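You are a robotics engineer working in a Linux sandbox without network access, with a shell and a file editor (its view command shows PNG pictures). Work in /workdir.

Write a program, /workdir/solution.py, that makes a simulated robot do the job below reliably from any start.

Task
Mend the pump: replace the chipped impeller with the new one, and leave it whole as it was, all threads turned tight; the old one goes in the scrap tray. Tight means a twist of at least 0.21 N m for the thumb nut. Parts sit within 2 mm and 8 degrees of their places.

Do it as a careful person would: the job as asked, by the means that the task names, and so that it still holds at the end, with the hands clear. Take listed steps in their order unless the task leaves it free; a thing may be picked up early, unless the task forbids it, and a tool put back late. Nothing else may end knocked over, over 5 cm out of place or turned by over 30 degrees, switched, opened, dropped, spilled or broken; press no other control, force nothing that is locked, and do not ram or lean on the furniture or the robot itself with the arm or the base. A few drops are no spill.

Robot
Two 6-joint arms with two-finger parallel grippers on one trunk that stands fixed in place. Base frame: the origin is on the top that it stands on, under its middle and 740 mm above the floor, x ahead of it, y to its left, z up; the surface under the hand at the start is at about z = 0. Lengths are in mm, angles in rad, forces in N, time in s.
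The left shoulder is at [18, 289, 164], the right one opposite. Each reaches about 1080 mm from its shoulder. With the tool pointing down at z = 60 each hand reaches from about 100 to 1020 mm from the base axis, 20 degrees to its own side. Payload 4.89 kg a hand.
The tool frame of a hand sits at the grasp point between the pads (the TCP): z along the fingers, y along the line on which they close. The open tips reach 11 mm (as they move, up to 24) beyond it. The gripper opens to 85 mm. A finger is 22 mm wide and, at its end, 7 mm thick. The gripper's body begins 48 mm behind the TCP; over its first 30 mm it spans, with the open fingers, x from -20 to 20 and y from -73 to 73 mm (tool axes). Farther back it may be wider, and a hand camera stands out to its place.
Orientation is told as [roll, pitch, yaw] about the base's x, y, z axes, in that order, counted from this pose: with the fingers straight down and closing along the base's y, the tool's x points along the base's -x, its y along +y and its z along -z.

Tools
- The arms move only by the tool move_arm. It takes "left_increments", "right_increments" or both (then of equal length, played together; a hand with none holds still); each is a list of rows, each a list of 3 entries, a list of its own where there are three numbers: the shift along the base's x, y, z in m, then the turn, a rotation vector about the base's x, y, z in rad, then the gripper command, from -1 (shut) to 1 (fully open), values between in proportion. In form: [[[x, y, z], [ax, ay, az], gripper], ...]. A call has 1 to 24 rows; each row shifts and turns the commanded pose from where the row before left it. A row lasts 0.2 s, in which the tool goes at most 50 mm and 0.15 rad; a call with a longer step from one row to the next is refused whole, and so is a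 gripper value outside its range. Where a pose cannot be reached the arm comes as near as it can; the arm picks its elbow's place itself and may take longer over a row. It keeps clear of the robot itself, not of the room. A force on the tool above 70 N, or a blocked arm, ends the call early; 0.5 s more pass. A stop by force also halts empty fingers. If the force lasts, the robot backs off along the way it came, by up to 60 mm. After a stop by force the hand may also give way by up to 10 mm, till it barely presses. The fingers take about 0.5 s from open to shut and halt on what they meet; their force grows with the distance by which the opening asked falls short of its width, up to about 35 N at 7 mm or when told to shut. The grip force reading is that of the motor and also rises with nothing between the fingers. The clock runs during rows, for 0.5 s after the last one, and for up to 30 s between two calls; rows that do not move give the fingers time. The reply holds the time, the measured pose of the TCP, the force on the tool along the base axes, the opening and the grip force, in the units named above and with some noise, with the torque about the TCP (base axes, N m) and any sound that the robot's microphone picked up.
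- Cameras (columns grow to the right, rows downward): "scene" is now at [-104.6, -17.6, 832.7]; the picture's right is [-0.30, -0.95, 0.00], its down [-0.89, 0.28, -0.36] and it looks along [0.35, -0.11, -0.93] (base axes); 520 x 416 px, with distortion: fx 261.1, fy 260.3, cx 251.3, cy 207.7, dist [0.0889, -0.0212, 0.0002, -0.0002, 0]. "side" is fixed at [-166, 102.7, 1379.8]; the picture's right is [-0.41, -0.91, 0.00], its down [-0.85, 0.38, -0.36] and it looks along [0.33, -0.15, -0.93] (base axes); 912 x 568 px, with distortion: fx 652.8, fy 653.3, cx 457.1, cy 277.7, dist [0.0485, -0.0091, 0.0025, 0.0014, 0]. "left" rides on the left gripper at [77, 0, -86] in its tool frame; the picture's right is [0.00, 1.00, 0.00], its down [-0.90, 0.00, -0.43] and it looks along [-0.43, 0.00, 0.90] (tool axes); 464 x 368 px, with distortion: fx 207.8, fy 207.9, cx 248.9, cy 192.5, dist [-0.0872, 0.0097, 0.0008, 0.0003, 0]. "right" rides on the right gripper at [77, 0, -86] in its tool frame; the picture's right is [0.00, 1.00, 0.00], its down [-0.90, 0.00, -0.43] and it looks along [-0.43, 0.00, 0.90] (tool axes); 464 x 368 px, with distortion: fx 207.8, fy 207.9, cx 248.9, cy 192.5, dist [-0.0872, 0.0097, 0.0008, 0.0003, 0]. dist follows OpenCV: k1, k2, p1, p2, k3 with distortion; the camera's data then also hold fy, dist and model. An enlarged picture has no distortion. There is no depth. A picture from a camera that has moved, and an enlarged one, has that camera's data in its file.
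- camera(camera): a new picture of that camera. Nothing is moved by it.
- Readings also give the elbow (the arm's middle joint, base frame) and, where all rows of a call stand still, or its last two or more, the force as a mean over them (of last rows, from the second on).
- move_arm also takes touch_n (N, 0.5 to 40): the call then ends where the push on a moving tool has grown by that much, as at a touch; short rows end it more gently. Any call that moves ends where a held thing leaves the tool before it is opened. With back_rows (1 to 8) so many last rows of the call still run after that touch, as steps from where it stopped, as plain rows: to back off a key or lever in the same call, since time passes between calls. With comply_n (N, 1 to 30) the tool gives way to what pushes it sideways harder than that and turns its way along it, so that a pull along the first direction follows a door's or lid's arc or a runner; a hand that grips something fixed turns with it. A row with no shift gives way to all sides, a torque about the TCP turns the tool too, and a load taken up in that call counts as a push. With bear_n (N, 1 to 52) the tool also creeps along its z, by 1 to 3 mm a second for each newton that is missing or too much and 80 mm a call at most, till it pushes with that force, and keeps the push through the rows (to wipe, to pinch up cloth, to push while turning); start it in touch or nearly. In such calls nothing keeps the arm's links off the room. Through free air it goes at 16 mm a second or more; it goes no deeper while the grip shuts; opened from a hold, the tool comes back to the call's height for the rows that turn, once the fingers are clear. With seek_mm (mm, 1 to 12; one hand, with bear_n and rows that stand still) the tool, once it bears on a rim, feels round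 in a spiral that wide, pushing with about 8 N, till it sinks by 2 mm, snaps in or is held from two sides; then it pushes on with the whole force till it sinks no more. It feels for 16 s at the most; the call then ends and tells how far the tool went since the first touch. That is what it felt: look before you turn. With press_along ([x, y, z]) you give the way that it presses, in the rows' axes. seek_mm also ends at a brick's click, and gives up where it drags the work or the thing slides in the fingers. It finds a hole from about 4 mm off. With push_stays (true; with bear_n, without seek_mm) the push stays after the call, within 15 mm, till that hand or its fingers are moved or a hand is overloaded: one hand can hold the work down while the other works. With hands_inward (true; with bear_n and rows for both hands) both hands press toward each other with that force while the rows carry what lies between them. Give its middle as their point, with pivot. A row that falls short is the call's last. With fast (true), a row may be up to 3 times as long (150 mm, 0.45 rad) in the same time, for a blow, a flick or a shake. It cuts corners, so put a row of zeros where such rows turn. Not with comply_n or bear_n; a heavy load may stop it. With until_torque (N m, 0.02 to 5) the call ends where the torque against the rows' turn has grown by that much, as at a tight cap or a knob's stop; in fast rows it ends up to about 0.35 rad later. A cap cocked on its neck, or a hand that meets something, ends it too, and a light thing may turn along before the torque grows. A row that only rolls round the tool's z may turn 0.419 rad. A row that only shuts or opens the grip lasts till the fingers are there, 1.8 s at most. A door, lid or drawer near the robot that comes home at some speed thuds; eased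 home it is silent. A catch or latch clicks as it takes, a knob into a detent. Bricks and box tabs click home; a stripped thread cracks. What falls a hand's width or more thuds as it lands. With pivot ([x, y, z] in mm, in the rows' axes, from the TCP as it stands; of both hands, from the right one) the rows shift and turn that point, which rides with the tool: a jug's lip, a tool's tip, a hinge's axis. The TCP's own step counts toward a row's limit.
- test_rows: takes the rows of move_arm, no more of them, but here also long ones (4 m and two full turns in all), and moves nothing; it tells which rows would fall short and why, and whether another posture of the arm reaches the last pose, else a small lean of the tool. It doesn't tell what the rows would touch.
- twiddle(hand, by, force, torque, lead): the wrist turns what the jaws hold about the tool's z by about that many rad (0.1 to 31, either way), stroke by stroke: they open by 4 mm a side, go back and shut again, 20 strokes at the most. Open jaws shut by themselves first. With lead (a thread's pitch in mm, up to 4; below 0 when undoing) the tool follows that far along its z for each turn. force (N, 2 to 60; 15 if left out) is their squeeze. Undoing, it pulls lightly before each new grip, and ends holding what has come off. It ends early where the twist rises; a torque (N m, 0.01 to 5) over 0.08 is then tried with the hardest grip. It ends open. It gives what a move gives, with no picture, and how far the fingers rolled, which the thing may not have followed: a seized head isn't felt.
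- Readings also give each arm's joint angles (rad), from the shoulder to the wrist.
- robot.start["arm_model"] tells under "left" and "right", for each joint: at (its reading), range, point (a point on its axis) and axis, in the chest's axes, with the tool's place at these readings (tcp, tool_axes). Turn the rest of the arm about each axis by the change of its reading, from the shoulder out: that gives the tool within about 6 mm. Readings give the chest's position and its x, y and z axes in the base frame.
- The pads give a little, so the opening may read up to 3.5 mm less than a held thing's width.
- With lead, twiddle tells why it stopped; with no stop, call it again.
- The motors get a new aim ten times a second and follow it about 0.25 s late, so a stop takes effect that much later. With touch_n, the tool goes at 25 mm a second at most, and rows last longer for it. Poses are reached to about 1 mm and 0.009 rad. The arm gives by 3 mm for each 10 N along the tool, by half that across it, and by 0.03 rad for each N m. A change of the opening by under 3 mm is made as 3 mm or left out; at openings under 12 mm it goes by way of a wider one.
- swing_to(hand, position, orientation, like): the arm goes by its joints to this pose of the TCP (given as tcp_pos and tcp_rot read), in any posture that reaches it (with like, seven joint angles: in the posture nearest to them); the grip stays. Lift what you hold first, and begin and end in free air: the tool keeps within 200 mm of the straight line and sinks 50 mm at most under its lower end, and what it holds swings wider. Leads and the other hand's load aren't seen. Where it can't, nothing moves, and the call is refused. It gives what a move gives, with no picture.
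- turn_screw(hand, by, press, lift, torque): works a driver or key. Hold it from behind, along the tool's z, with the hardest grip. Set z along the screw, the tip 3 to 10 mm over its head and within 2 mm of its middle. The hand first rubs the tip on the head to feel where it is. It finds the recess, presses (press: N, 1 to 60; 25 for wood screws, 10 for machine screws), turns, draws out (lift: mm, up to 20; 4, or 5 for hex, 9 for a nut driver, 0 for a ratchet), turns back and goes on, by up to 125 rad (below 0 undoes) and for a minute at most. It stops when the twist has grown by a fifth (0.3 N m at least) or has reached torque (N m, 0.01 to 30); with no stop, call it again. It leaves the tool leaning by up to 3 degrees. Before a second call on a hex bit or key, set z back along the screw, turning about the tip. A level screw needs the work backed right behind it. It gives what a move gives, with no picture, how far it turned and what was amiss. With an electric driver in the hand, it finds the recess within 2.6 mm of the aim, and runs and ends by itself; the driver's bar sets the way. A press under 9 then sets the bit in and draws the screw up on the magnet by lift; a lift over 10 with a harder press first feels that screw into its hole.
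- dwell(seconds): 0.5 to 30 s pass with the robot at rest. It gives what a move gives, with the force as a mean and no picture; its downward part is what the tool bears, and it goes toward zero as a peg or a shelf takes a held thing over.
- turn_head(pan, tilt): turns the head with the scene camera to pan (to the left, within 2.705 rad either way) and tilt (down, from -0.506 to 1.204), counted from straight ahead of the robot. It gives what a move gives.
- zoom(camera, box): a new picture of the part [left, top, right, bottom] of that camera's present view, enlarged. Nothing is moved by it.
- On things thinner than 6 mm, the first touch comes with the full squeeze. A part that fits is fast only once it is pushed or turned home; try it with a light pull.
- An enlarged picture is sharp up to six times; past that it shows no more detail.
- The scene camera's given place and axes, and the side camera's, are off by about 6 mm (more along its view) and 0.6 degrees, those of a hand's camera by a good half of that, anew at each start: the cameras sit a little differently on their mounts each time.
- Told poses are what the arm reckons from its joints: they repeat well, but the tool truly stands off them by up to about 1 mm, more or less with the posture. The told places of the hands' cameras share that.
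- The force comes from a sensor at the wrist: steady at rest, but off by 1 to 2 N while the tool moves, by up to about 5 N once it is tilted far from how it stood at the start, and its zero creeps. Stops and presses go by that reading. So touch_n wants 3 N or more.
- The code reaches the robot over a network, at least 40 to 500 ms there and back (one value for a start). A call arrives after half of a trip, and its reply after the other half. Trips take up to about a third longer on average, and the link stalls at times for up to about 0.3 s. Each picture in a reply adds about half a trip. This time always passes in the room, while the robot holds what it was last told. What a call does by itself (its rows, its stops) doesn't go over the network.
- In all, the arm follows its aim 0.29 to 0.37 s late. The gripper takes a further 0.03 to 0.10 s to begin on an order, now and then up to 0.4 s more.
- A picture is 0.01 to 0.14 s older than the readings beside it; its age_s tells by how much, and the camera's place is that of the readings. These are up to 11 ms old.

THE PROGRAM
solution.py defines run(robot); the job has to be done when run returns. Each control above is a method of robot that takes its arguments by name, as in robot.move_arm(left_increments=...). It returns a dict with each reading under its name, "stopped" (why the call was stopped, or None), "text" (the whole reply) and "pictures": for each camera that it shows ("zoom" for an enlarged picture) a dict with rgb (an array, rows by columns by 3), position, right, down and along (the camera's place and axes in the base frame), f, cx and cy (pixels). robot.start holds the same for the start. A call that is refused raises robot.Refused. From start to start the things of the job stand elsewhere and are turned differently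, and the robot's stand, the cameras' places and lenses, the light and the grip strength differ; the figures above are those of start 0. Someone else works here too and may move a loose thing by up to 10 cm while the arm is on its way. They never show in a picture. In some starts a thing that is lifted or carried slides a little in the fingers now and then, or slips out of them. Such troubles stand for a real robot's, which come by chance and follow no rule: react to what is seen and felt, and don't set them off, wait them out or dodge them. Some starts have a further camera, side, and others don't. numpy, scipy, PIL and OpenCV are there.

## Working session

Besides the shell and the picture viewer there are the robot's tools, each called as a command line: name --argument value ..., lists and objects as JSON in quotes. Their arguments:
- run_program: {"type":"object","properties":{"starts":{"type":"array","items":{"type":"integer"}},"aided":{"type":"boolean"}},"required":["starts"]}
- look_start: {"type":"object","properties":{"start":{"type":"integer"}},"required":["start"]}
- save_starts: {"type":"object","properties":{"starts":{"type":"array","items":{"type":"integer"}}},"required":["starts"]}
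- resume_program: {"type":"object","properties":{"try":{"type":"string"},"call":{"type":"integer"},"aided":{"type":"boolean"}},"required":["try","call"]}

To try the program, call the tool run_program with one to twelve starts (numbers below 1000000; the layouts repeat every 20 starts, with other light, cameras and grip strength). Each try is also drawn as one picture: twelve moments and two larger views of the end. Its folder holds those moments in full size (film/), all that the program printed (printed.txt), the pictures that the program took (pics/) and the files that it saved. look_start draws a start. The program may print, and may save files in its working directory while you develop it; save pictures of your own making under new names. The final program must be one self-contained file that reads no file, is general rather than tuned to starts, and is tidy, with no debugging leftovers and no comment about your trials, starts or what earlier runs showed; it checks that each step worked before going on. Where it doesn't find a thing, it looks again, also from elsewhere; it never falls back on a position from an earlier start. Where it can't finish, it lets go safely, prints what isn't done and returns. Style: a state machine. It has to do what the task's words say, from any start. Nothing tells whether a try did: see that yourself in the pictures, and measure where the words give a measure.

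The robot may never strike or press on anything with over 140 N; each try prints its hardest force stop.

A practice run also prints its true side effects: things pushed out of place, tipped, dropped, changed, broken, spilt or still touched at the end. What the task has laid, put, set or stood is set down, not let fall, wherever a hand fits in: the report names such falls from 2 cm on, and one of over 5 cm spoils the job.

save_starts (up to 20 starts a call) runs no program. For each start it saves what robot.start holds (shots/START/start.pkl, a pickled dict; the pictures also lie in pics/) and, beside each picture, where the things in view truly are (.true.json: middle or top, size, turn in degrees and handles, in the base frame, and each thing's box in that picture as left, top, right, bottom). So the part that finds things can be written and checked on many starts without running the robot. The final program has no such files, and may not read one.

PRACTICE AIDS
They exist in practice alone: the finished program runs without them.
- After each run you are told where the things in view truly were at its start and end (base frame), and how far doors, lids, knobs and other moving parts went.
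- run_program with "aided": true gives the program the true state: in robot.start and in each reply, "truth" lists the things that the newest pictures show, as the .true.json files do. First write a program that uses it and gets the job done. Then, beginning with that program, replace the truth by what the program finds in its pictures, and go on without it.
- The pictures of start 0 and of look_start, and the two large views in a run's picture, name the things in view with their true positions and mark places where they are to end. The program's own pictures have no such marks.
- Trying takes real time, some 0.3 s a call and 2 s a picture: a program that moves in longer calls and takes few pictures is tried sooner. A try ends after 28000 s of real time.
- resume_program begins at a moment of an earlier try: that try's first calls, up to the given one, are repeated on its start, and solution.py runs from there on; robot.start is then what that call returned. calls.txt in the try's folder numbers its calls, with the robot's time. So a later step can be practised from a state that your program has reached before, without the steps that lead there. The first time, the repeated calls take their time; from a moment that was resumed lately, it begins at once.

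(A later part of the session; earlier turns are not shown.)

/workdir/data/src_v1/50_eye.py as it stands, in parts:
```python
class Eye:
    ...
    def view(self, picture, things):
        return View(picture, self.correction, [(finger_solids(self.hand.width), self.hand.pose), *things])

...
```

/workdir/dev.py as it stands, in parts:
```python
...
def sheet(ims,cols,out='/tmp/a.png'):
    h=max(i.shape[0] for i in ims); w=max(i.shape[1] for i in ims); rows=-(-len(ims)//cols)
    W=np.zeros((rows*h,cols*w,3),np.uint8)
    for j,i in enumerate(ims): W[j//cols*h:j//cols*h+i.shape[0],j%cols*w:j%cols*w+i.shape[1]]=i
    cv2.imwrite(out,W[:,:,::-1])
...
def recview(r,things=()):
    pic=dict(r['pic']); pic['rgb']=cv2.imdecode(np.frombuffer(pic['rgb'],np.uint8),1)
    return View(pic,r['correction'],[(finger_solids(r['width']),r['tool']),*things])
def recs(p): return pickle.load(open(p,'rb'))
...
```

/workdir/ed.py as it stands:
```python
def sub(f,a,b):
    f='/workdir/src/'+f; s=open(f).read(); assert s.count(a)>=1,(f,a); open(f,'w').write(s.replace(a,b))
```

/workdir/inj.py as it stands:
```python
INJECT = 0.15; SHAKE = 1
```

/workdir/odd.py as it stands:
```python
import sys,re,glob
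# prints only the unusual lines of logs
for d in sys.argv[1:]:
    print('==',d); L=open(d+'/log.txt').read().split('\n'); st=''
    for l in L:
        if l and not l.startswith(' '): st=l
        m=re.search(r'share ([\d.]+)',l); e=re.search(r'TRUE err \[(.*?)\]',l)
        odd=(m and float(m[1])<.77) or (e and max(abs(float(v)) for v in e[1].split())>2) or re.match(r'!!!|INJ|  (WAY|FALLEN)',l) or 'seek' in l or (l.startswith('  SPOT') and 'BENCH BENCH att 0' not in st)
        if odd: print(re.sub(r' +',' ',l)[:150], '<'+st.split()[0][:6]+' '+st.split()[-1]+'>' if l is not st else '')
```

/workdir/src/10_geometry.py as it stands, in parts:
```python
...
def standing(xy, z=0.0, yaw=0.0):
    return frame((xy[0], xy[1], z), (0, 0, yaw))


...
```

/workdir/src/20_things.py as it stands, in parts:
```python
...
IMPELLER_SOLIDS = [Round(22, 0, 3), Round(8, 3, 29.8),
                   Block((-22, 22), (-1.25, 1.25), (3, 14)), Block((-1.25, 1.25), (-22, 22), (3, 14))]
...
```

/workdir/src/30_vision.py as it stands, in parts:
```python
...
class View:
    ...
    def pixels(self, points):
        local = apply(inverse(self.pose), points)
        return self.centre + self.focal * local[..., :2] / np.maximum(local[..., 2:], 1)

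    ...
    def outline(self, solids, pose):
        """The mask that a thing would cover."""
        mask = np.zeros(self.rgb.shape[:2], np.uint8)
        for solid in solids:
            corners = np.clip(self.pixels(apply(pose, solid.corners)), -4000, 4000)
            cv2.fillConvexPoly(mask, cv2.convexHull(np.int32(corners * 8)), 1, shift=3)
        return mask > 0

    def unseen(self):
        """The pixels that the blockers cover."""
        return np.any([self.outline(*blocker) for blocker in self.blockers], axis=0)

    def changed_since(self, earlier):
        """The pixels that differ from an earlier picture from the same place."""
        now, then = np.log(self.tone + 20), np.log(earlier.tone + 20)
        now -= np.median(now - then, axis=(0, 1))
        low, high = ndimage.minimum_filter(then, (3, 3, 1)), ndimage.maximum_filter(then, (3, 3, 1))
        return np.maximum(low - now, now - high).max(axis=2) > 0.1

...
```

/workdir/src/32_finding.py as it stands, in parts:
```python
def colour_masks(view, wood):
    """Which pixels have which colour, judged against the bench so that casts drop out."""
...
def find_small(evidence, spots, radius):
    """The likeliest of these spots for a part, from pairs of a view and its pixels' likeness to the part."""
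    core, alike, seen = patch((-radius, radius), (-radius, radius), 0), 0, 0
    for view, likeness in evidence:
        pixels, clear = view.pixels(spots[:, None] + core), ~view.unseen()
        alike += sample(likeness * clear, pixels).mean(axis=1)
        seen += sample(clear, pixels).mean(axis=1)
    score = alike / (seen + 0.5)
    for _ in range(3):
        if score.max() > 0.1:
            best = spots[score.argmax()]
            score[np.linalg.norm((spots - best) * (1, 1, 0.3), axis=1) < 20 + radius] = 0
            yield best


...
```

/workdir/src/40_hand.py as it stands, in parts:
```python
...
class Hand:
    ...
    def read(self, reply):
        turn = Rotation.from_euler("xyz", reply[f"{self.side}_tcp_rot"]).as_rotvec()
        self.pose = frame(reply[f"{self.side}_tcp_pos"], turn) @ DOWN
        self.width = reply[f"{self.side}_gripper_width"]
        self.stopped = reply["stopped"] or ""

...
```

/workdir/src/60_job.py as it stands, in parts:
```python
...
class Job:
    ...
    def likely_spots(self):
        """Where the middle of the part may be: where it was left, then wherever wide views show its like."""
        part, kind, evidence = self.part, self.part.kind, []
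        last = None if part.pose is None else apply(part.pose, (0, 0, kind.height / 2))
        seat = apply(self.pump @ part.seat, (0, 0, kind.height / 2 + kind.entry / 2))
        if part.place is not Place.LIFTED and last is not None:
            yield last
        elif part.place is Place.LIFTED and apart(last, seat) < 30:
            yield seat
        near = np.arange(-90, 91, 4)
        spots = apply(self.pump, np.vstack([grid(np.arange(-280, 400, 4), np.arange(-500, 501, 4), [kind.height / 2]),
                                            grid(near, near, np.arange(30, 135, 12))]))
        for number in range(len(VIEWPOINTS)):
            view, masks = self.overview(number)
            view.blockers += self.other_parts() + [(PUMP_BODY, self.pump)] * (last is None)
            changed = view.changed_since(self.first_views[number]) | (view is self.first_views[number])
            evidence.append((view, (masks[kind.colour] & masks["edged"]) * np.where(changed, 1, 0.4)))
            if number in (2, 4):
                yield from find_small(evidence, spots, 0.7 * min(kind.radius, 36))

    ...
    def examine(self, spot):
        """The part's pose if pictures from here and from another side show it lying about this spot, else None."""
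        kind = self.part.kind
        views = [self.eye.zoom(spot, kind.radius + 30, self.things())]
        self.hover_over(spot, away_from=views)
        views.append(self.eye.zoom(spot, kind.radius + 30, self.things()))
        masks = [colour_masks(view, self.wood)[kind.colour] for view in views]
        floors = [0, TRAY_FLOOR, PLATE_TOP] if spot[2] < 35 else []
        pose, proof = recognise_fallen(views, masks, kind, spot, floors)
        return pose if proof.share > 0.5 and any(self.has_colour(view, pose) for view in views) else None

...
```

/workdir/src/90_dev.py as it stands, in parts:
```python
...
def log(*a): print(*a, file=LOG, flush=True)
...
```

View /tmp/a.png

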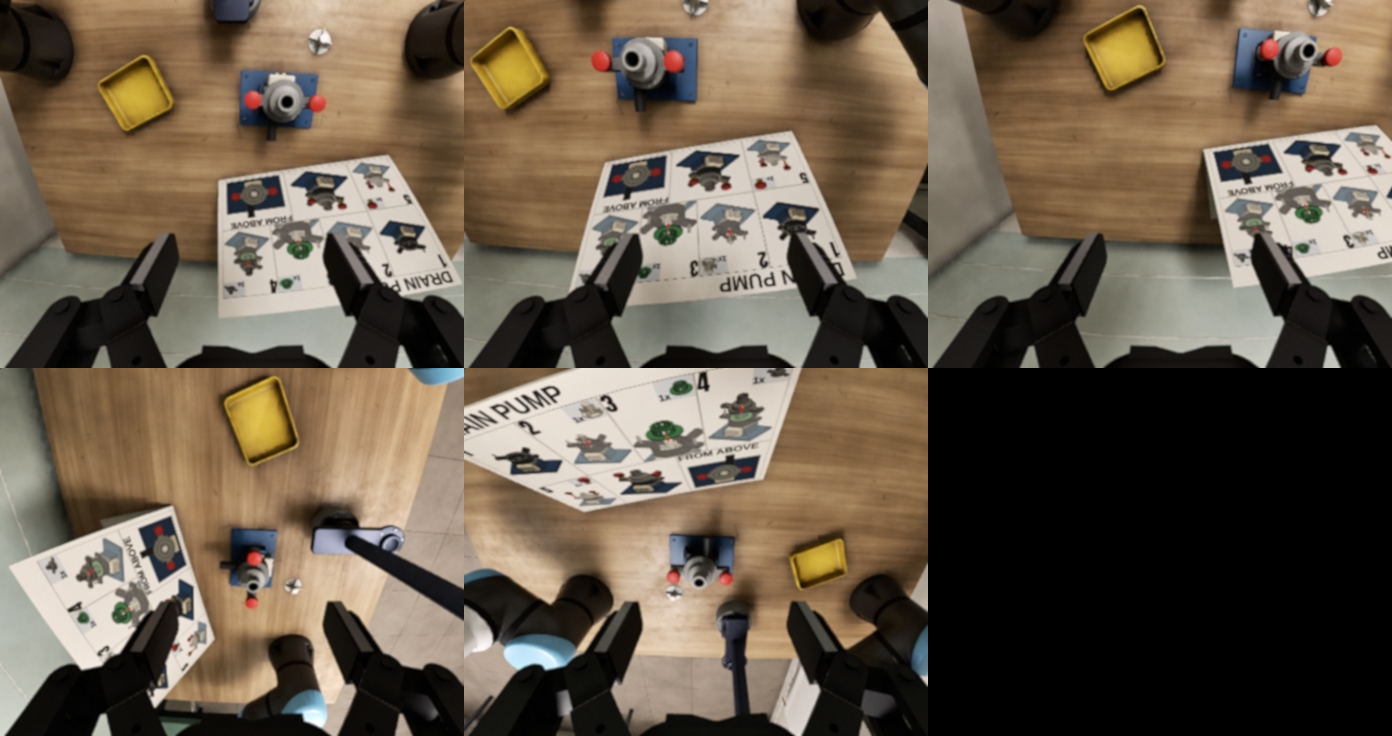

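```bash
cd /workdir && for s in 5 6 7 9 10; do cp runs/019_start$s/rec.pkl data/rec019_$s.pkl; done; cp runs/018_start4/rec.pkl data/rec018_4.pkl; du -sh data; cat > /tmp/a.py <<'E'
exec(open('/workdir/dev.py').read())
ims=[]
for f in sorted(glob.glob('data/rec01[89]*')):
  REC,P=recs(f); r=[r for r in REC if r['f']=='small'][0]; out=[]
  for n in r['ns']:
    p=P[n]; v=recview(p); m=colour_masks(v,p['wood'])
    T=[t for q in P.values() for t in q['truth'] if t['name']=='new impeller'][0]
    o=v.outline(IMPELLER_SOLIDS,standing(T['centre'])); o=ndimage.binary_erosion(o)
    sh=np.log((v.tone+10)/(p['wood']+10)); ring=ndimage.binary_dilation(o,iterations=12)&~ndimage.binary_dilation(o,iterations=4)
    if o.any(): out.append('pale %.2f b-r %.2f ring %.2f |'%((m['pale']&m['edged'])[o].mean(), np.median((sh[...,2]-sh[...,0])[o]),np.median((sh[...,2]-sh[...,0])[ring])))
    if '019_8' in f:
        im=v.rgb//2; im[m['pale']&m['edged']]=(255,255,255); ims.append(im)
  print(f,p['wood'],*out)
sheet(ims,3)
E
python /tmp/a.py
```

```text
167M	data
data/rec018_3.pkl [133.178 101.603  67.132] pale 0.94 b-r 0.52 ring 0.14 | pale 0.87 b-r 0.49 ring 0.08 | pale 0.91 b-r 0.49 ring 0.20 |
data/rec018_4.pkl [144.839 112.247  80.471] pale 0.90 b-r 0.47 ring 0.13 | pale 0.84 b-r 0.49 ring 0.21 | pale 0.73 b-r 0.42 ring 0.12 |
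data/rec019_10.pkl [158.993 119.376  84.194] pale 0.94 b-r 0.43 ring -0.00 | pale 0.93 b-r 0.44 ring -0.01 | pale 0.89 b-r 0.42 ring 0.00 |
data/rec019_5.pkl [154.133 128.487  93.76 ] pale 0.89 b-r 0.43 ring 0.14 | pale 0.81 b-r 0.42 ring 0.11 | pale 0.78 b-r 0.40 ring 0.18 |
data/rec019_6.pkl [180.953 149.249 104.523] pale 0.85 b-r 0.44 ring 0.15 | pale 0.83 b-r 0.47 ring 0.21 | pale 0.69 b-r 0.40 ring 0.16 |
data/rec019_7.pkl [120.25   91.227  64.2  ] pale 0.94 b-r 0.47 ring -0.02 | pale 0.96 b-r 0.48 ring -0.03 | pale 0.91 b-r 0.46 ring 0.00 |
data/rec019_8.pkl [131.327 100.172  67.831] pale 0.98 b-r 0.50 ring 0.24 | pale 0.86 b-r 0.41 ring 0.21 |
data/rec019_9.pkl [141.986 106.337  69.744] pale 0.94 b-r 0.49 ring 0.00 | pale 0.93 b-r 0.50 ring 0.01 | pale 0.87 b-r 0.47 ring 0.01 |
```

View /tmp/a.png

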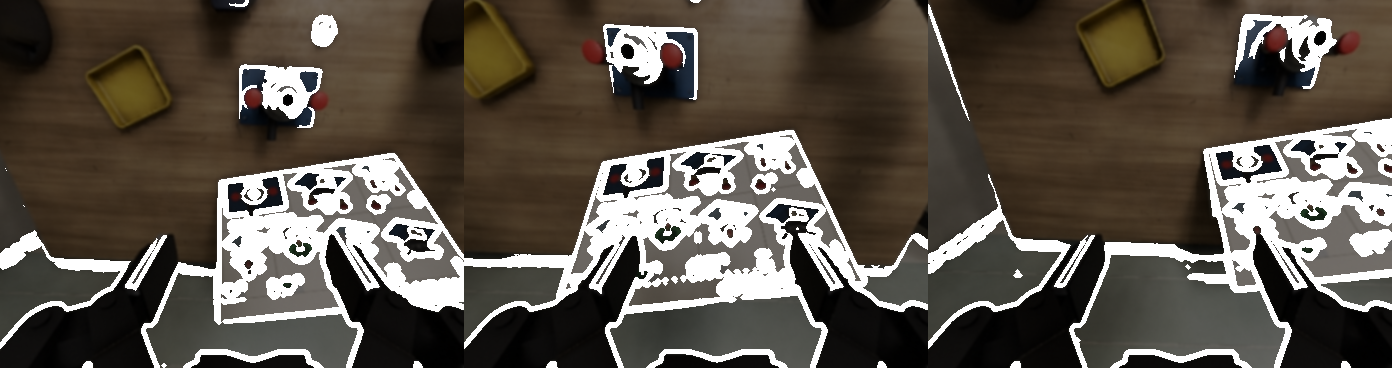

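```bash
cd /workdir && python - <<'E'
from ed import sub
sub('60_job.py', "changed = view.changed_since(self.first_views[number]) | (view is self.first_views[number])", "changed = view.changed_since(self.first_views[number])")
sub('32_finding.py', "view.pixels(spots[:, None] + core), ~view.unseen()", "view.pixels(spots[:, None] + core), ~ndimage.binary_dilation(view.unseen(), iterations=2)")
sub('60_job.py', "proof.share > 0.5 and any", "proof.share > 0.58 and any")
E
./build.sh inj.py
```

```text
1504 solution.py
```

run_program --starts '[11,12,13,14]' --aided true

```text
start 11: the program ran to its end; ended at 1031 s after 647 calls; force stops 0; side effects: pump impeller old was dropped, not set down; picture: runs/020_start11/film.png
truly, at the start (base frame, mm): new impeller middle [234.0, 354.0, 16.0], turned -87.0 degrees; fluff strainer middle [230.0, 150.0, 91.0], turned -88.0 degrees; pump cover middle [230.0, 150.0, 108.0], turned -88.0 degrees; thumb nut middle [228.0, 204.0, 104.0], turned -88.0 degrees; thumb nut middle [232.0, 96.0, 104.0], turned -88.0 degrees; chipped impeller middle [230.0, 150.0, 80.0], turned -88.0 degrees; pump scrap top [360.0, 159.0, 4.0], turned 74.0 degrees; pump leaflet middle [546.0, 215.0, 133.0], turned -89.0 degrees; scrap tray middle [360.0, 159.0, 14.0], turned 74.0 degrees
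truly, at the end (base frame, mm): new impeller middle [230.0, 150.0, 79.0], turned 3.0 degrees; pump cover middle [230.0, 150.0, 108.0], turned -88.0 degrees; thumb nut middle [104.0, 125.0, 14.0], turned 136.0 degrees; thumb nut middle [232.0, 96.0, 104.0], turned -47.0 degrees; chipped impeller middle [359.0, 160.0, 20.0], turned -90.0 degrees; pump scrap top [360.0, 159.0, 4.0], turned 74.0 degrees; scrap tray middle [360.0, 159.0, 14.0], turned 74.0 degrees
@75 SET_DOWN: INJECTED slip of right thumb nut
@164 LIFT: INJECTED slip of left thumb nut
@195 LIFT: INJECTED slip of cover
@231 SET_DOWN: INJECTED slip of strainer
@257 SET_DOWN: INJECTED slip of chipped impeller
@306 SEAT: INJECTED slip of new impeller
@347 LIFT: INJECTED slip of strainer
@394 SEAT: INJECTED slip of cover
@438 LIFT: INJECTED slip of right thumb nut
@517 LIFT: INJECTED slip of left thumb nut
@535 GRASP: the fingers missed the left thumb nut
@548 GRASP: the fingers missed the left thumb nut
@561 GRASP: the fingers missed the left thumb nut
@574 GRASP: the fingers missed the left thumb nut
@587 GRASP: the fingers missed the left thumb nut
@600 GRASP: the fingers missed the left thumb nut
@612 GRASP: the fingers missed the left thumb nut
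@624 GRASP: the fingers missed the left thumb nut
Not done: the left thumb nut is still to be put on its seat in the pump.

start 12: the program ran to its end; ended at 1048 s after 621 calls; force stops 0; side effects: none; picture: runs/020_start12/film.png
truly, at the start (base frame, mm): new impeller middle [394.0, 32.0, 16.0], turned 109.0 degrees; pump cover middle [281.0, -24.0, 108.0], turned -91.0 degrees; thumb nut middle [282.0, 30.0, 104.0], turned -91.0 degrees; thumb nut middle [279.0, -78.0, 104.0], turned -91.0 degrees; chipped impeller middle [281.0, -24.0, 80.0], turned -91.0 degrees; pump scrap top [442.0, -322.0, 4.0], turned -128.0 degrees; pump leaflet middle [573.0, 0.0, 133.0], turned -102.0 degrees; scrap tray middle [442.0, -322.0, 14.0], turned -128.0 degrees
truly, at the end (base frame, mm): new impeller middle [281.0, -24.0, 79.0], turned 89.0 degrees; pump cover middle [281.0, -24.0, 108.0], turned -91.0 degrees; thumb nut middle [282.0, 30.0, 104.0], turned -63.0 degrees; thumb nut middle [279.0, -78.0, 104.0], turned -155.0 degrees; chipped impeller middle [445.0, -323.0, 20.0], turned -89.0 degrees; pump scrap top [442.0, -322.0, 4.0], turned -128.0 degrees; pump leaflet middle [573.0, 0.0, 133.0], turned -102.0 degrees
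@73 SET_DOWN: INJECTED slip of right thumb nut
@122 LIFT: INJECTED slip of left thumb nut
@160 SET_DOWN: INJECTED slip of cover
@191 SET_DOWN: INJECTED slip of strainer
@213 SET_DOWN: INJECTED slip of chipped impeller
@256 SEAT: INJECTED slip of new impeller
@297 LIFT: INJECTED slip of strainer
@345 SEAT: INJECTED slip of cover
@388 GRASP: the fingers missed the right thumb nut
@406 SET_DOWN: INJECTED slip of right thumb nut
@511 LIFT: INJECTED slip of left thumb nut

start 13: the program ran to its end; ended at 1368 s after 742 calls; force stops 0; side effects: pump impeller old was dropped, not set down; picture: runs/020_start13/film.png
truly, at the start (base frame, mm): new impeller middle [144.0, 254.0, 16.0], turned 80.0 degrees; pump cover middle [169.0, 65.0, 108.0], turned -87.0 degrees; thumb nut middle [166.0, 119.0, 104.0], turned -87.0 degrees; thumb nut middle [172.0, 11.0, 104.0], turned -87.0 degrees; chipped impeller middle [169.0, 65.0, 80.0], turned -87.0 degrees; pump scrap top [188.0, -130.0, 4.0], turned -76.0 degrees; pump leaflet middle [484.0, 81.0, 133.0], turned -90.0 degrees
truly, at the end (base frame, mm): new impeller middle [168.0, 65.0, 80.0], turned 94.0 degrees; pump cover middle [169.0, 66.0, 108.0], turned -87.0 degrees; thumb nut middle [166.0, 119.0, 104.0], turned 49.0 degrees; thumb nut middle [172.0, 11.0, 104.0], turned -145.0 degrees; chipped impeller middle [201.0, -117.0, 20.0], turned -1.0 degrees; pump scrap top [188.0, -133.0, 4.0], turned -75.0 degrees; pump leaflet middle [484.0, 81.0, 133.0], turned -90.0 degrees; scrap tray middle [188.0, -133.0, 14.0], turned -75.0 degrees
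@69 SET_DOWN: INJECTED slip of right thumb nut
@146 LIFT: INJECTED slip of cover
@180 SET_DOWN: INJECTED slip of strainer
@256 SET_DOWN: INJECTED slip of chipped impeller
@276 GRASP: the fingers met something on the way to the chipped impeller
@387 LIFT: INJECTED slip of new impeller
@402 GRASP: there is no way in for the hand, for the new impeller
@491 LIFT: INJECTED slip of strainer
@541 SEAT: INJECTED slip of cover
@577 LIFT: INJECTED slip of right thumb nut
@662 SEAT: INJECTED slip of left thumb nut

start 14: the program ran to its end; ended at 1087 s after 589 calls; force stops 0; side effects: none; picture: runs/020_start14/film.png
truly, at the start (base frame, mm): new impeller middle [315.0, 86.0, 16.0], turned -112.0 degrees; pump cover middle [213.0, 2.0, 108.0], turned -85.0 degrees; thumb nut middle [209.0, 56.0, 104.0], turned -85.0 degrees; thumb nut middle [218.0, -52.0, 104.0], turned -85.0 degrees; chipped impeller middle [213.0, 2.0, 80.0], turned -85.0 degrees; pump scrap top [201.0, -180.0, 4.0], turned -71.0 degrees; pump leaflet middle [524.0, -41.0, 133.0], turned -75.0 degrees
truly, at the end (base frame, mm): new impeller middle [214.0, 2.0, 80.0], turned -85.0 degrees; pump cover middle [213.0, 2.0, 108.0], turned 95.0 degrees; thumb nut middle [403.0, -11.0, 14.0], turned -174.0 degrees; thumb nut middle [218.0, -52.0, 104.0], turned -124.0 degrees; chipped impeller middle [222.0, -201.0, 20.0], turned -133.0 degrees; pump scrap top [201.0, -180.0, 4.0], turned -71.0 degrees; pump leaflet middle [524.0, -41.0, 133.0], turned -75.0 degrees; scrap tray middle [201.0, -180.0, 14.0], turned -71.0 degrees
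@71 SET_DOWN: INJECTED slip of right thumb nut
@136 LIFT: INJECTED slip of left thumb nut
@170 SET_DOWN: INJECTED slip of cover
@211 SET_DOWN: INJECTED slip of strainer
@251 SET_DOWN: INJECTED slip of chipped impeller
@293 SEAT: INJECTED slip of new impeller
@386 SEAT: INJECTED slip of cover
@424 SEAT: INJECTED slip of right thumb nut
@550 SEAT: INJECTED slip of left thumb nut
@563 GRASP: there is no way in for the hand, for the left thumb nut
@570 GRASP: there is no way in for the hand, for the left thumb nut
Not done: the left thumb nut is still to be put on its seat in the pump.
```

```bash
cd /workdir; for s in 11 12 13 14; do cp runs/020_start$s/rec.pkl data/rec020_$s.pkl; cp runs/020_start$s/log.txt data/log020_$s.txt; done; sed -i "s/ or 'seek' in l//; s/!!!|INJ|/!!!|/; s/\[:150\]/.replace('TRUE err','e').replace('share ','s')[:150]/" odd.py; python odd.py runs/020_start11 | head -42;  python odd.py runs/020_start14
```

```text
== runs/020_start11
!!! TROUBLE INJECTED slip of right thumb nut 
 SPOT [116.8 50.7 13.8] <LOCATE t147>
 SEE 86 thumb nut [114.4 40.8 -0.0 y-1.0 t0.0] s0.48 0s e [-0.6 -5.2 -0.3] y180 t180 <LOCATE t147>
 FALLEN 92 thumb nut [114.7 45.9 26.8 y-5.0 t179.9] s0.92 spot [116.8 50.7 13.8] 2s e [-0.4 -0.2 -1. ] y180 t180 <LOCATE t147>
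 WAY [122.3 41.4 28.0 y149.4 t43.9] 0s <GRASP t170>
 WAY [121.0 179.0 29.7 y135.1 t28.7] 0s <SET_DO t185>
 SEE 108 thumb nut [124.9 175.4 -0.0 y-36.3 t0.0] s0.53 0s e [ 5.9 -7.6 1.7] y-107 t67 <LOCATE t198>
 FALLEN 112 thumb nut [109.8 192.0 6.6 y-46.7 t67.5] s0.96 spot [129.1 171.4 16.4] 2s e [-0.4 -0.3 -0.2] y-107 t67 <LOCATE t198>
 WAY [120.8 172.8 33.4 y-39.9 t34.3] 2s <GRASP t204>
 WAY [282.7 -0.2 29.9 y0.0 t36.1] 0s <SET_DO t218>
!!! TROUBLE INJECTED slip of left thumb nut 
!!! TROUBLE INJECTED slip of cover 
!!! TROUBLE INJECTED slip of strainer 
 SPOT [361.9 297.7 11. ] <LOCATE t421>
!!! TROUBLE INJECTED slip of chipped impeller 
 SPOT [366. 153.8 15.5] <LOCATE t454>
!!! TROUBLE INJECTED slip of new impeller 
!!! TROUBLE INJECTED slip of strainer 
 SPOT [353.8 301.5 11. ] <LOCATE t598>
!!! TROUBLE INJECTED slip of cover 
 SPOT [378.2 6.1 24. ] <LOCATE t665>
!!! TROUBLE INJECTED slip of right thumb nut 
 SPOT [302.4 -0.1 13.8] <LOCATE t744>
!!! TROUBLE INJECTED slip of left thumb nut 
 SPOT [102.8 122.3 13.8] <LOCATE t900>
 SEE 528 thumb nut [95.5 122.5 -0.0 y-0.2 t0.0] s0.72 0s e [-4.5 -0.5 -0.3] y145 t180 <LOCATE t900>
 SEE 532 thumb nut [95.5 128.7 -0.0 y0.9 t0.0] s0.71 0s e [-4.5 5.7 -0.3] y145 t180 <GRASP t917>
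!!! TROUBLE the fingers missed the left thumb nut 
 SEE 541 thumb nut [96.2 123.5 -0.0 y1.4 t0.0] s0.72 0s e [-4.8 -0.5 -0.3] y144 t180 <LOCATE t930>
 SEE 545 thumb nut [96.8 129.2 -0.0 y1.6 t0.0] s0.68 0s e [-4.2 5.2 -0.3] y144 t180 <GRASP t932>
!!! TROUBLE the fingers missed the left thumb nut 
 SEE 554 thumb nut [96.9 123.9 0.0 y2.1 t0.0] s0.75 0s e [-5.1 -0.1 -0.2] y143 t180 <LOCATE t945>
 SEE 558 thumb nut [97.2 129.9 -0.0 y1.8 t0.0] s0.72 0s e [-4.8 5.9 -0.3] y143 t180 <GRASP t947>
!!! TROUBLE the fingers missed the left thumb nut 
 SEE 567 thumb nut [97.4 124.5 -0.0 y-0.1 t0.0] s0.72 0s e [-4.6 -0.5 -0.3] y142 t180 <LOCATE t960>
 SEE 571 thumb nut [97.8 130.1 -0.0 y-3.3 t0.0] s0.69 0s e [-4.2 5.1 -0.3] y142 t180 <GRASP t962>
!!! TROUBLE the fingers missed the left thumb nut 
 SEE 580 thumb nut [97.8 124.7 -0.0 y-0.4 t0.0] s0.76 0s e [-5.2 -0.3 -0.3] y141 t180 <LOCATE t975>
 SEE 584 thumb nut [98.0 130.4 -0.0 y-2.4 t0.0] s0.64 0s e [-5. 5.4 -0.3] y141 t180 <GRASP t977>
!!! TROUBLE the fingers missed the left thumb nut 
 SEE 593 thumb nut [98.4 125.3 -0.0 y0.6 t0.0] s0.78 0s e [-4.6 0.3 -0.3] y139 t180 <LOCATE t990>
== runs/020_start14
 SEE 21 new impeller [213.4 0.7 3.5 y3.4 t0.2] s0.54 1s  <CALIBR t16>
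 SEE 21 new impeller [213.4 4.1 3.0 y3.8 t0.6] s0.52 1s  <CALIBR t16>
!!! TROUBLE INJECTED slip of right thumb nut 
 SPOT [292. 117.1 13.8] <LOCATE t147>
 SEE 82 thumb nut [296.7 115.8 0.0 y44.9 t0.0] s0.57 0s e [ 0.7 2.8 -0.2] y35 t90 <LOCATE t147>
 FALLEN 86 thumb nut [303.4 101.8 13.5 y125.1 t89.8] s0.86 spot [292. 117.1 13.8] 2s e [-0.5 0. -0.4] y35 t90 <LOCATE t147>
 WAY [285.3 127.5 34.2 y-54.9 t46.8] 0s <GRASP t168>
 WAY [194.2 164.2 31.0 y45.0 t42.8] 0s <SET_DO t181>
!!! TROUBLE INJECTED slip of left thumb nut 
!!! TROUBLE INJECTED slip of cover 
 SPOT [253.4 97.8 24. ] <LOCATE t328>
 SEE 179 cover [264.5 93.3 -0.0 y9.0 t0.0] s0.44 1s e [-1.5 -1.7 -7. ] y-82 t12 <LOCATE t328>
 FALLEN 183 cover [261.8 92.0 6.7 y94.1 t12.0] s0.65 spot [253.4 97.8 24. ] 18s e [-0.1 -0.2 -0.9] y-82 t12 <LOCATE t328>
 WAY [243.5 270.0 52.4 y-0.0 t14.4] 0s <SET_DO t384>
!!! TROUBLE INJECTED slip of strainer 
 SPOT [239.2 172.9 11. ] <LOCATE t418>
 SEE 220 strainer [252.3 169.0 0.0 y3.0 t0.0] s0.27 0s e [ 3.3 -1. -10. ] y-101 t126 <LOCATE t418>
 FALLEN 224 strainer [240.4 170.6 27.6 y3.8 t126.3] s0.90 spot [239.2 172.9 11. ] 2s e [0.2 0.5 0.1] y-101 t126 <LOCATE t418>
 WAY [246.6 170.5 47.3 y179.4 t33.2] 1s <GRASP t445>
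 WAY [99.6 210.0 24.4 y-180.0 t57.3] 0s <SET_DO t460>
 WAY [203.0 -232.8 195.0 y90.0 t14.3] 0s <SET_DO t490>
!!! TROUBLE INJECTED slip of chipped impeller 
 SEE 254 chipped impeller [213.2 2.3 73.9 y4.2 t1.3] s0.76 0s e [ 0.2 0.9 -0.6] y-85 t5 <LOCATE t490>
 WAY [203.0 -232.8 195.0 y90.0 t14.3] 0s <SET_DO t506>
 WAY [203.6 -236.4 195.0 y90.0 t14.3] 0s <LOCATE t528>
 WAY [186.5 -236.3 195.0 y45.0 t14.3] 0s <LOCATE t528>
!!! TROUBLE INJECTED slip of new impeller 
 SPOT [288. 68.6 15.5] <LOCATE t554>
 WAY [291.9 69.1 40.9 y-155.9 t7.2] 0s <GRASP t575>
 SEE 360 cover [231.0 285.6 -0.0 y-10.9 t0.0] s0.18 1s e [-36. -50.4 -0. ] y65 t0 <LOCATE t666>
 FALLEN 364 cover [257.9 313.1 50.8 y-171.4 t134.6] s0.21 spot [239.8 271. 24. ] 17s e [-14.1 -39.2 9.9] y65 t0 <LOCATE t666>
 SPOT [258.2 331. 24. ] <LOCATE t666>
!!! TROUBLE INJECTED slip of cover 
!!! TROUBLE INJECTED slip of right thumb nut 
 SPOT [66.4 78.4 13.8] <LOCATE t783>
 SEE 437 thumb nut [66.2 85.3 0.0 y-132.6 t0.0] s0.70 0s e [ 6.2 3.3 -0.2] y-17 t180 <LOCATE t783>
 WAY [31.2 113.6 195.0 y-45.0 t14.3] 0s <LOCATE t783>
 FALLEN 443 thumb nut [60.0 82.2 27.4 y2.0 t179.9] s0.91 spot [66.4 78.4 13.8] 2s e [ 0. 0.2 -0.3] y-17 t180 <LOCATE t783>
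 WAY [55.3 89.7 28.7 y-57.9 t43.9] 1s <GRASP t825>
 WAY [239.7 149.7 27.3 y45.0 t35.9] 0s <SET_DO t838>
 SEE 459 thumb nut [232.4 144.5 -0.0 y58.5 t0.0] s0.54 0s e [-6.6 -3.5 1.7] y162 t66 <LOCATE t852>
 FALLEN 463 thumb nut [245.9 157.9 5.6 y-126.1 t64.6] s0.97 spot [230.3 140.3 16.5] 2s e [-0.8 0.2 -0.5] y162 t66 <LOCATE t852>
 WAY [223.5 135.9 34.3 y59.0 t16.7] 2s <GRASP t858>
 WAY [170.6 159.5 40.4 y135.0 t57.5] 0s <SET_DO t872>
!!! TROUBLE INJECTED slip of left thumb nut 
 SPOT [411.8 -21.5 13.8] <LOCATE t1034>
 SEE 559 thumb nut [400.6 -11.2 0.0 y0.3 t0.0] s0.57 0s e [-2.4 -0.2 -0.2] y-174 t90 <LOCATE t1034>
 FALLEN 563 thumb nut [403.5 1.5 18.3 y-87.0 t85.5] s0.69 spot [411.8 -21.5 13.8] 2s e [ 1.4 -1.2 5.3] y-174 t90 <LOCATE t1034>
!!! TROUBLE there is no way in for the hand, for the left thumb nut 
 SEE 566 thumb nut [399.2 -11.3 -0.0 y-85.4 t0.0] s0.56 0s e [-3.8 -0.3 -0.3] y-174 t90 <LOCATE t1060>
 FALLEN 570 thumb nut [401.4 2.2 15.8 y-83.6 t87.4] s0.70 spot [404.4 -12.2 19.3] 2s e [-0. -0.5 2.4] y-174 t90 <LOCATE t1060>
!!! TROUBLE there is no way in for the hand, for the left thumb nut 
```

```bash
cd /workdir && python odd.py runs/020_start13 | sed -n '/slip of strainer/,/slip of cover/p' | head -64; grep -E -B7 -A6 "TROUBLE the fingers missed" runs/020_start12/log.txt | cut -c1-160
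```

```text
!!! TROUBLE INJECTED slip of strainer 
 SPOT [ 266.2 -105.8 11. ] <LOCATE t362>
 SEE 191 strainer [265.0 -101.4 -0.0 y0.1 t0.0] s0.27 0s e [ 6. 2.6 -4. ] y35 t166 <LOCATE t362>
 FALLEN 195 strainer [261.0 -103.8 24.7 y-154.9 t165.2] s0.95 spot [ 266.2 -105.8 11. ] 3s e [-0.7 -0.4 -0.9] y35 t166 <LOCATE t362>
 WAY [267.3 -112.2 38.3 y106.4 t46.9] 1s <GRASP t383>
 WAY [300.1 13.6 37.1 y-89.7 t57.2] 3s <SET_DO t399>
 SEE 230 strainer [299.3 27.2 -0.0 y138.6 t0.0] s0.25 0s e [ 4.3 13.2 -0. ] y151 t0 <LOCATE t424>
 FALLEN 234 strainer [288.0 16.0 29.5 y83.8 t118.5] s0.36 spot [299.9 40.8 32.9] 3s e [-5.8 11.6 13.3] y151 t0 <LOCATE t424>
 SPOT [291.3 15.8 11. ] <LOCATE t424>
 WAY [194.5 -179.8 195.0 y90.0 t14.3] 0s <SET_DO t466>
!!! TROUBLE INJECTED slip of chipped impeller 
 SPOT [126.1 -37.7 15.5] <LOCATE t471>
 SEE 266 chipped impeller [119.1 -34.0 -0.0 y123.6 t0.0] s0.41 0s e [-1.9 9. 1.5] y-90 t117 <LOCATE t471>
 FALLEN 272 chipped impeller [132.9 -37.1 20.7 y-180.0 t116.9] s0.90 spot [126.1 -37.7 15.5] 5s e [-0.7 0.3 -0.3] y-90 t117 <LOCATE t471>
 WAY [142.1 -36.6 37.0 y32.1 t18.7] 4s <GRASP t504>
!!! TROUBLE the fingers met something on the way to the chipped impeller 
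 SEE 281 chipped impeller [118.7 -33.9 0.0 y-146.7 t0.0] s0.38 0s e [-2.3 9.1 1.5] y-90 t117 <LOCATE t523>
 FALLEN 285 chipped impeller [133.0 -36.8 21.0 y-179.8 t116.9] s0.90 spot [120.3 -42.7 13.7] 5s e [-0.7 0.5 -0. ] y-90 t117 <LOCATE t523>
 WAY [141.7 -37.2 39.3 y32.1 t15.7] 4s <GRASP t530>
 WAY [315.6 194.4 29.4 y135.1 t50.3] 4s <SET_DO t551>
 SEE 327 chipped impeller [354.3 169.5 0.0 y16.4 t0.0] s0.32 0s e [-1.7 4.5 1.5] y30 t117 <LOCATE t577>
 FALLEN 331 chipped impeller [343.9 173.5 21.0 y-59.6 t117.0] s0.93 spot [340.4 168.9 26. ] 5s e [-0.8 0.6 -0. ] y30 t117 <LOCATE t577>
 WAY [342.9 166.9 41.5 y-43.1 t29.0] 2s <GRASP t585>
 WAY [316.4 253.5 28.8 y-44.9 t43.1] 0s <SET_DO t605>
 WAY [194.5 -184.8 195.0 y90.0 t14.3] 0s <SET_DO t634>
 WAY [200.9 -117.1 47.7 y-90.0 t7.4] 1s <SET_DO t634>
 WAY [166.3 -84.7 195.0 y-45.0 t14.3] 0s <LOCATE t672>
!!! TROUBLE INJECTED slip of new impeller 
 SPOT [145.2 47.5 15.5] <LOCATE t696>
 SEE 398 new impeller [143.8 53.4 8.5 y30.2 t0.0] s0.55 0s e [ -1.2 -202.6 8. ] y80 t0 <LOCATE t696>
 FALLEN 402 new impeller [120.6 58.2 31.0 y2.6 t90.1] s0.60 spot [145.2 47.5 15.5] 5s e [ -8.9 -197. 15. ] y80 t0 <LOCATE t696>
!!! TROUBLE there is no way in for the hand, for the new impeller 
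 SEE 405 new impeller [144.9 46.1 8.5 y16.2 t0.0] s0.15 0s e [ -0.1 -209.9 8. ] y80 t0 <LOCATE t719>
 FALLEN 411 new impeller [127.0 57.1 30.4 y31.2 t68.9] s0.45 spot [136.1 59. 31. ] 5s e [ -3.5 -199.3 20. ] y80 t0 <LOCATE t719>
 SPOT [147.4 113.7 78. ] <LOCATE t719>
 SEE 420 new impeller [132.7 121.2 8.5 y-18.4 t0.0] s0.17 0s e [ -12.3 -134.8 8. ] y80 t0 <LOCATE t719>
 FALLEN 424 new impeller [162.7 108.4 75.7 y-127.1 t44.7] s0.40 spot [147.4 113.7 78. ] 7s e [ 6.9 -149.4 70.8] y80 t0 <LOCATE t719>
 SPOT [145.2 47.5 15.5] <LOCATE t719>
 SEE 427 new impeller [142.3 54.6 8.5 y42.9 t0.0] s0.70 0s e [ -2.7 -201.4 8. ] y80 t0 <LOCATE t719>
 FALLEN 431 new impeller [121.7 58.0 28.8 y1.4 t83.4] s0.54 spot [145.2 47.5 15.5] 5s e [ -7.9 -197.9 14.6] y80 t0 <LOCATE t719>
 SPOT [160.7 22.4 90. ] <LOCATE t719>
 SEE 434 new impeller [158.2 37.5 8.5 y-37.7 t0.0] s0.67 0s e [ 13.2 -218.5 8. ] y80 t0 <LOCATE t719>
 FALLEN 438 new impeller [173.0 12.8 76.9 y-136.3 t58.8] s0.37 spot [160.7 22.4 90. ] 7s e [ 15.1 -246.3 68.9] y80 t0 <LOCATE t719>
 SPOT [145.2 47.5 15.5] <LOCATE t719>
 SEE 445 new impeller [143.1 54.5 8.5 y16.2 t0.0] s0.65 0s e [ -1.9 -201.5 8. ] y80 t0 <LOCATE t719>
 FALLEN 449 new impeller [123.7 57.4 30.6 y6.2 t71.3] s0.56 spot [145.2 47.5 15.5] 5s e [ -6.6 -198.7 19.6] y80 t0 <LOCATE t719>
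 SPOT [142. 243.6 15.5] <LOCATE t719>
!!! TROUBLE INJECTED slip of strainer 
 SPOT [295. 20. 11.] <LOCATE t904>
!!! TROUBLE INJECTED slip of cover 
    383 move t650 6  [282.3, 82.2, 194.9] [0.0, 0.003, -1.571] F [1.2, 0.5, -0.7] Tz 0.0 w 43.6 0.1  
    384 move t652 4  [282.0, 81.8, 67.0] [-0.002, 0.002, -1.569] F [0.8, 0.6, 0.4] Tz 0.0 w 43.6 0.0  
    385 zoom [361.0, 120.0, 14.0] y-87 t0; [286.0, 83.0, 14.0] y-139 t180;
  SEE 385 thumb nut [286.7 89.1 0.0 y45.2 t0.0] share 0.69 0s TRUE err [ 0.7  6.1 -0.2] y-139 t180
    386 move t653 2  [286.7, 89.1, 62.8] [-0.002, 0.002, -1.569] F [0.2, 0.1, -0.2] Tz -0.01 w 43.6 0.0  
    387 move t655 7 {'touch_n': 4} [286.9, 89.6, 37.1] [-0.002, 0.002, -1.569] F [0.5, 0.3, 0.2] Tz 0.0 w 43.6 0.1  
    388 move t657 1  [287.0, 89.6, 37.2] [-0.002, 0.002, -1.569] F [0.8, 0.0, 0.2] Tz 0.0 w 13.2 35.8  
!!! TROUBLE the fingers missed the right thumb nut
    389 move t658 1  [287.0, 89.6, 37.2] [-0.002, 0.002, -1.569] F [0.5, 0.0, 0.0] Tz 0.0 w 23.1 0.1  
    390 move t660 4  [286.6, 89.2, 66.8] [-0.002, 0.002, -1.569] F [0.4, 0.1, -0.8] Tz -0.02 w 23.1 0.2  
    391 move t661 4  [286.9, 89.7, 195.1] [-0.002, 0.002, -1.569] F [0.6, 0.7, -0.6] Tz -0.03 w 23.1 0.0  
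LOCATE right thumb nut PUMP BENCH att 2 t661
    393 move t664 6  [286.9, 89.8, 194.8] [-0.002, 0.002, 0.002] F [0.8, 0.1, -0.7] Tz -0.02 w 85.1 0.0  
    394 zoom [361.0, 120.0, 14.0] y-87 t0; [287.0, 83.0, 14.0] y-138 t180;
```

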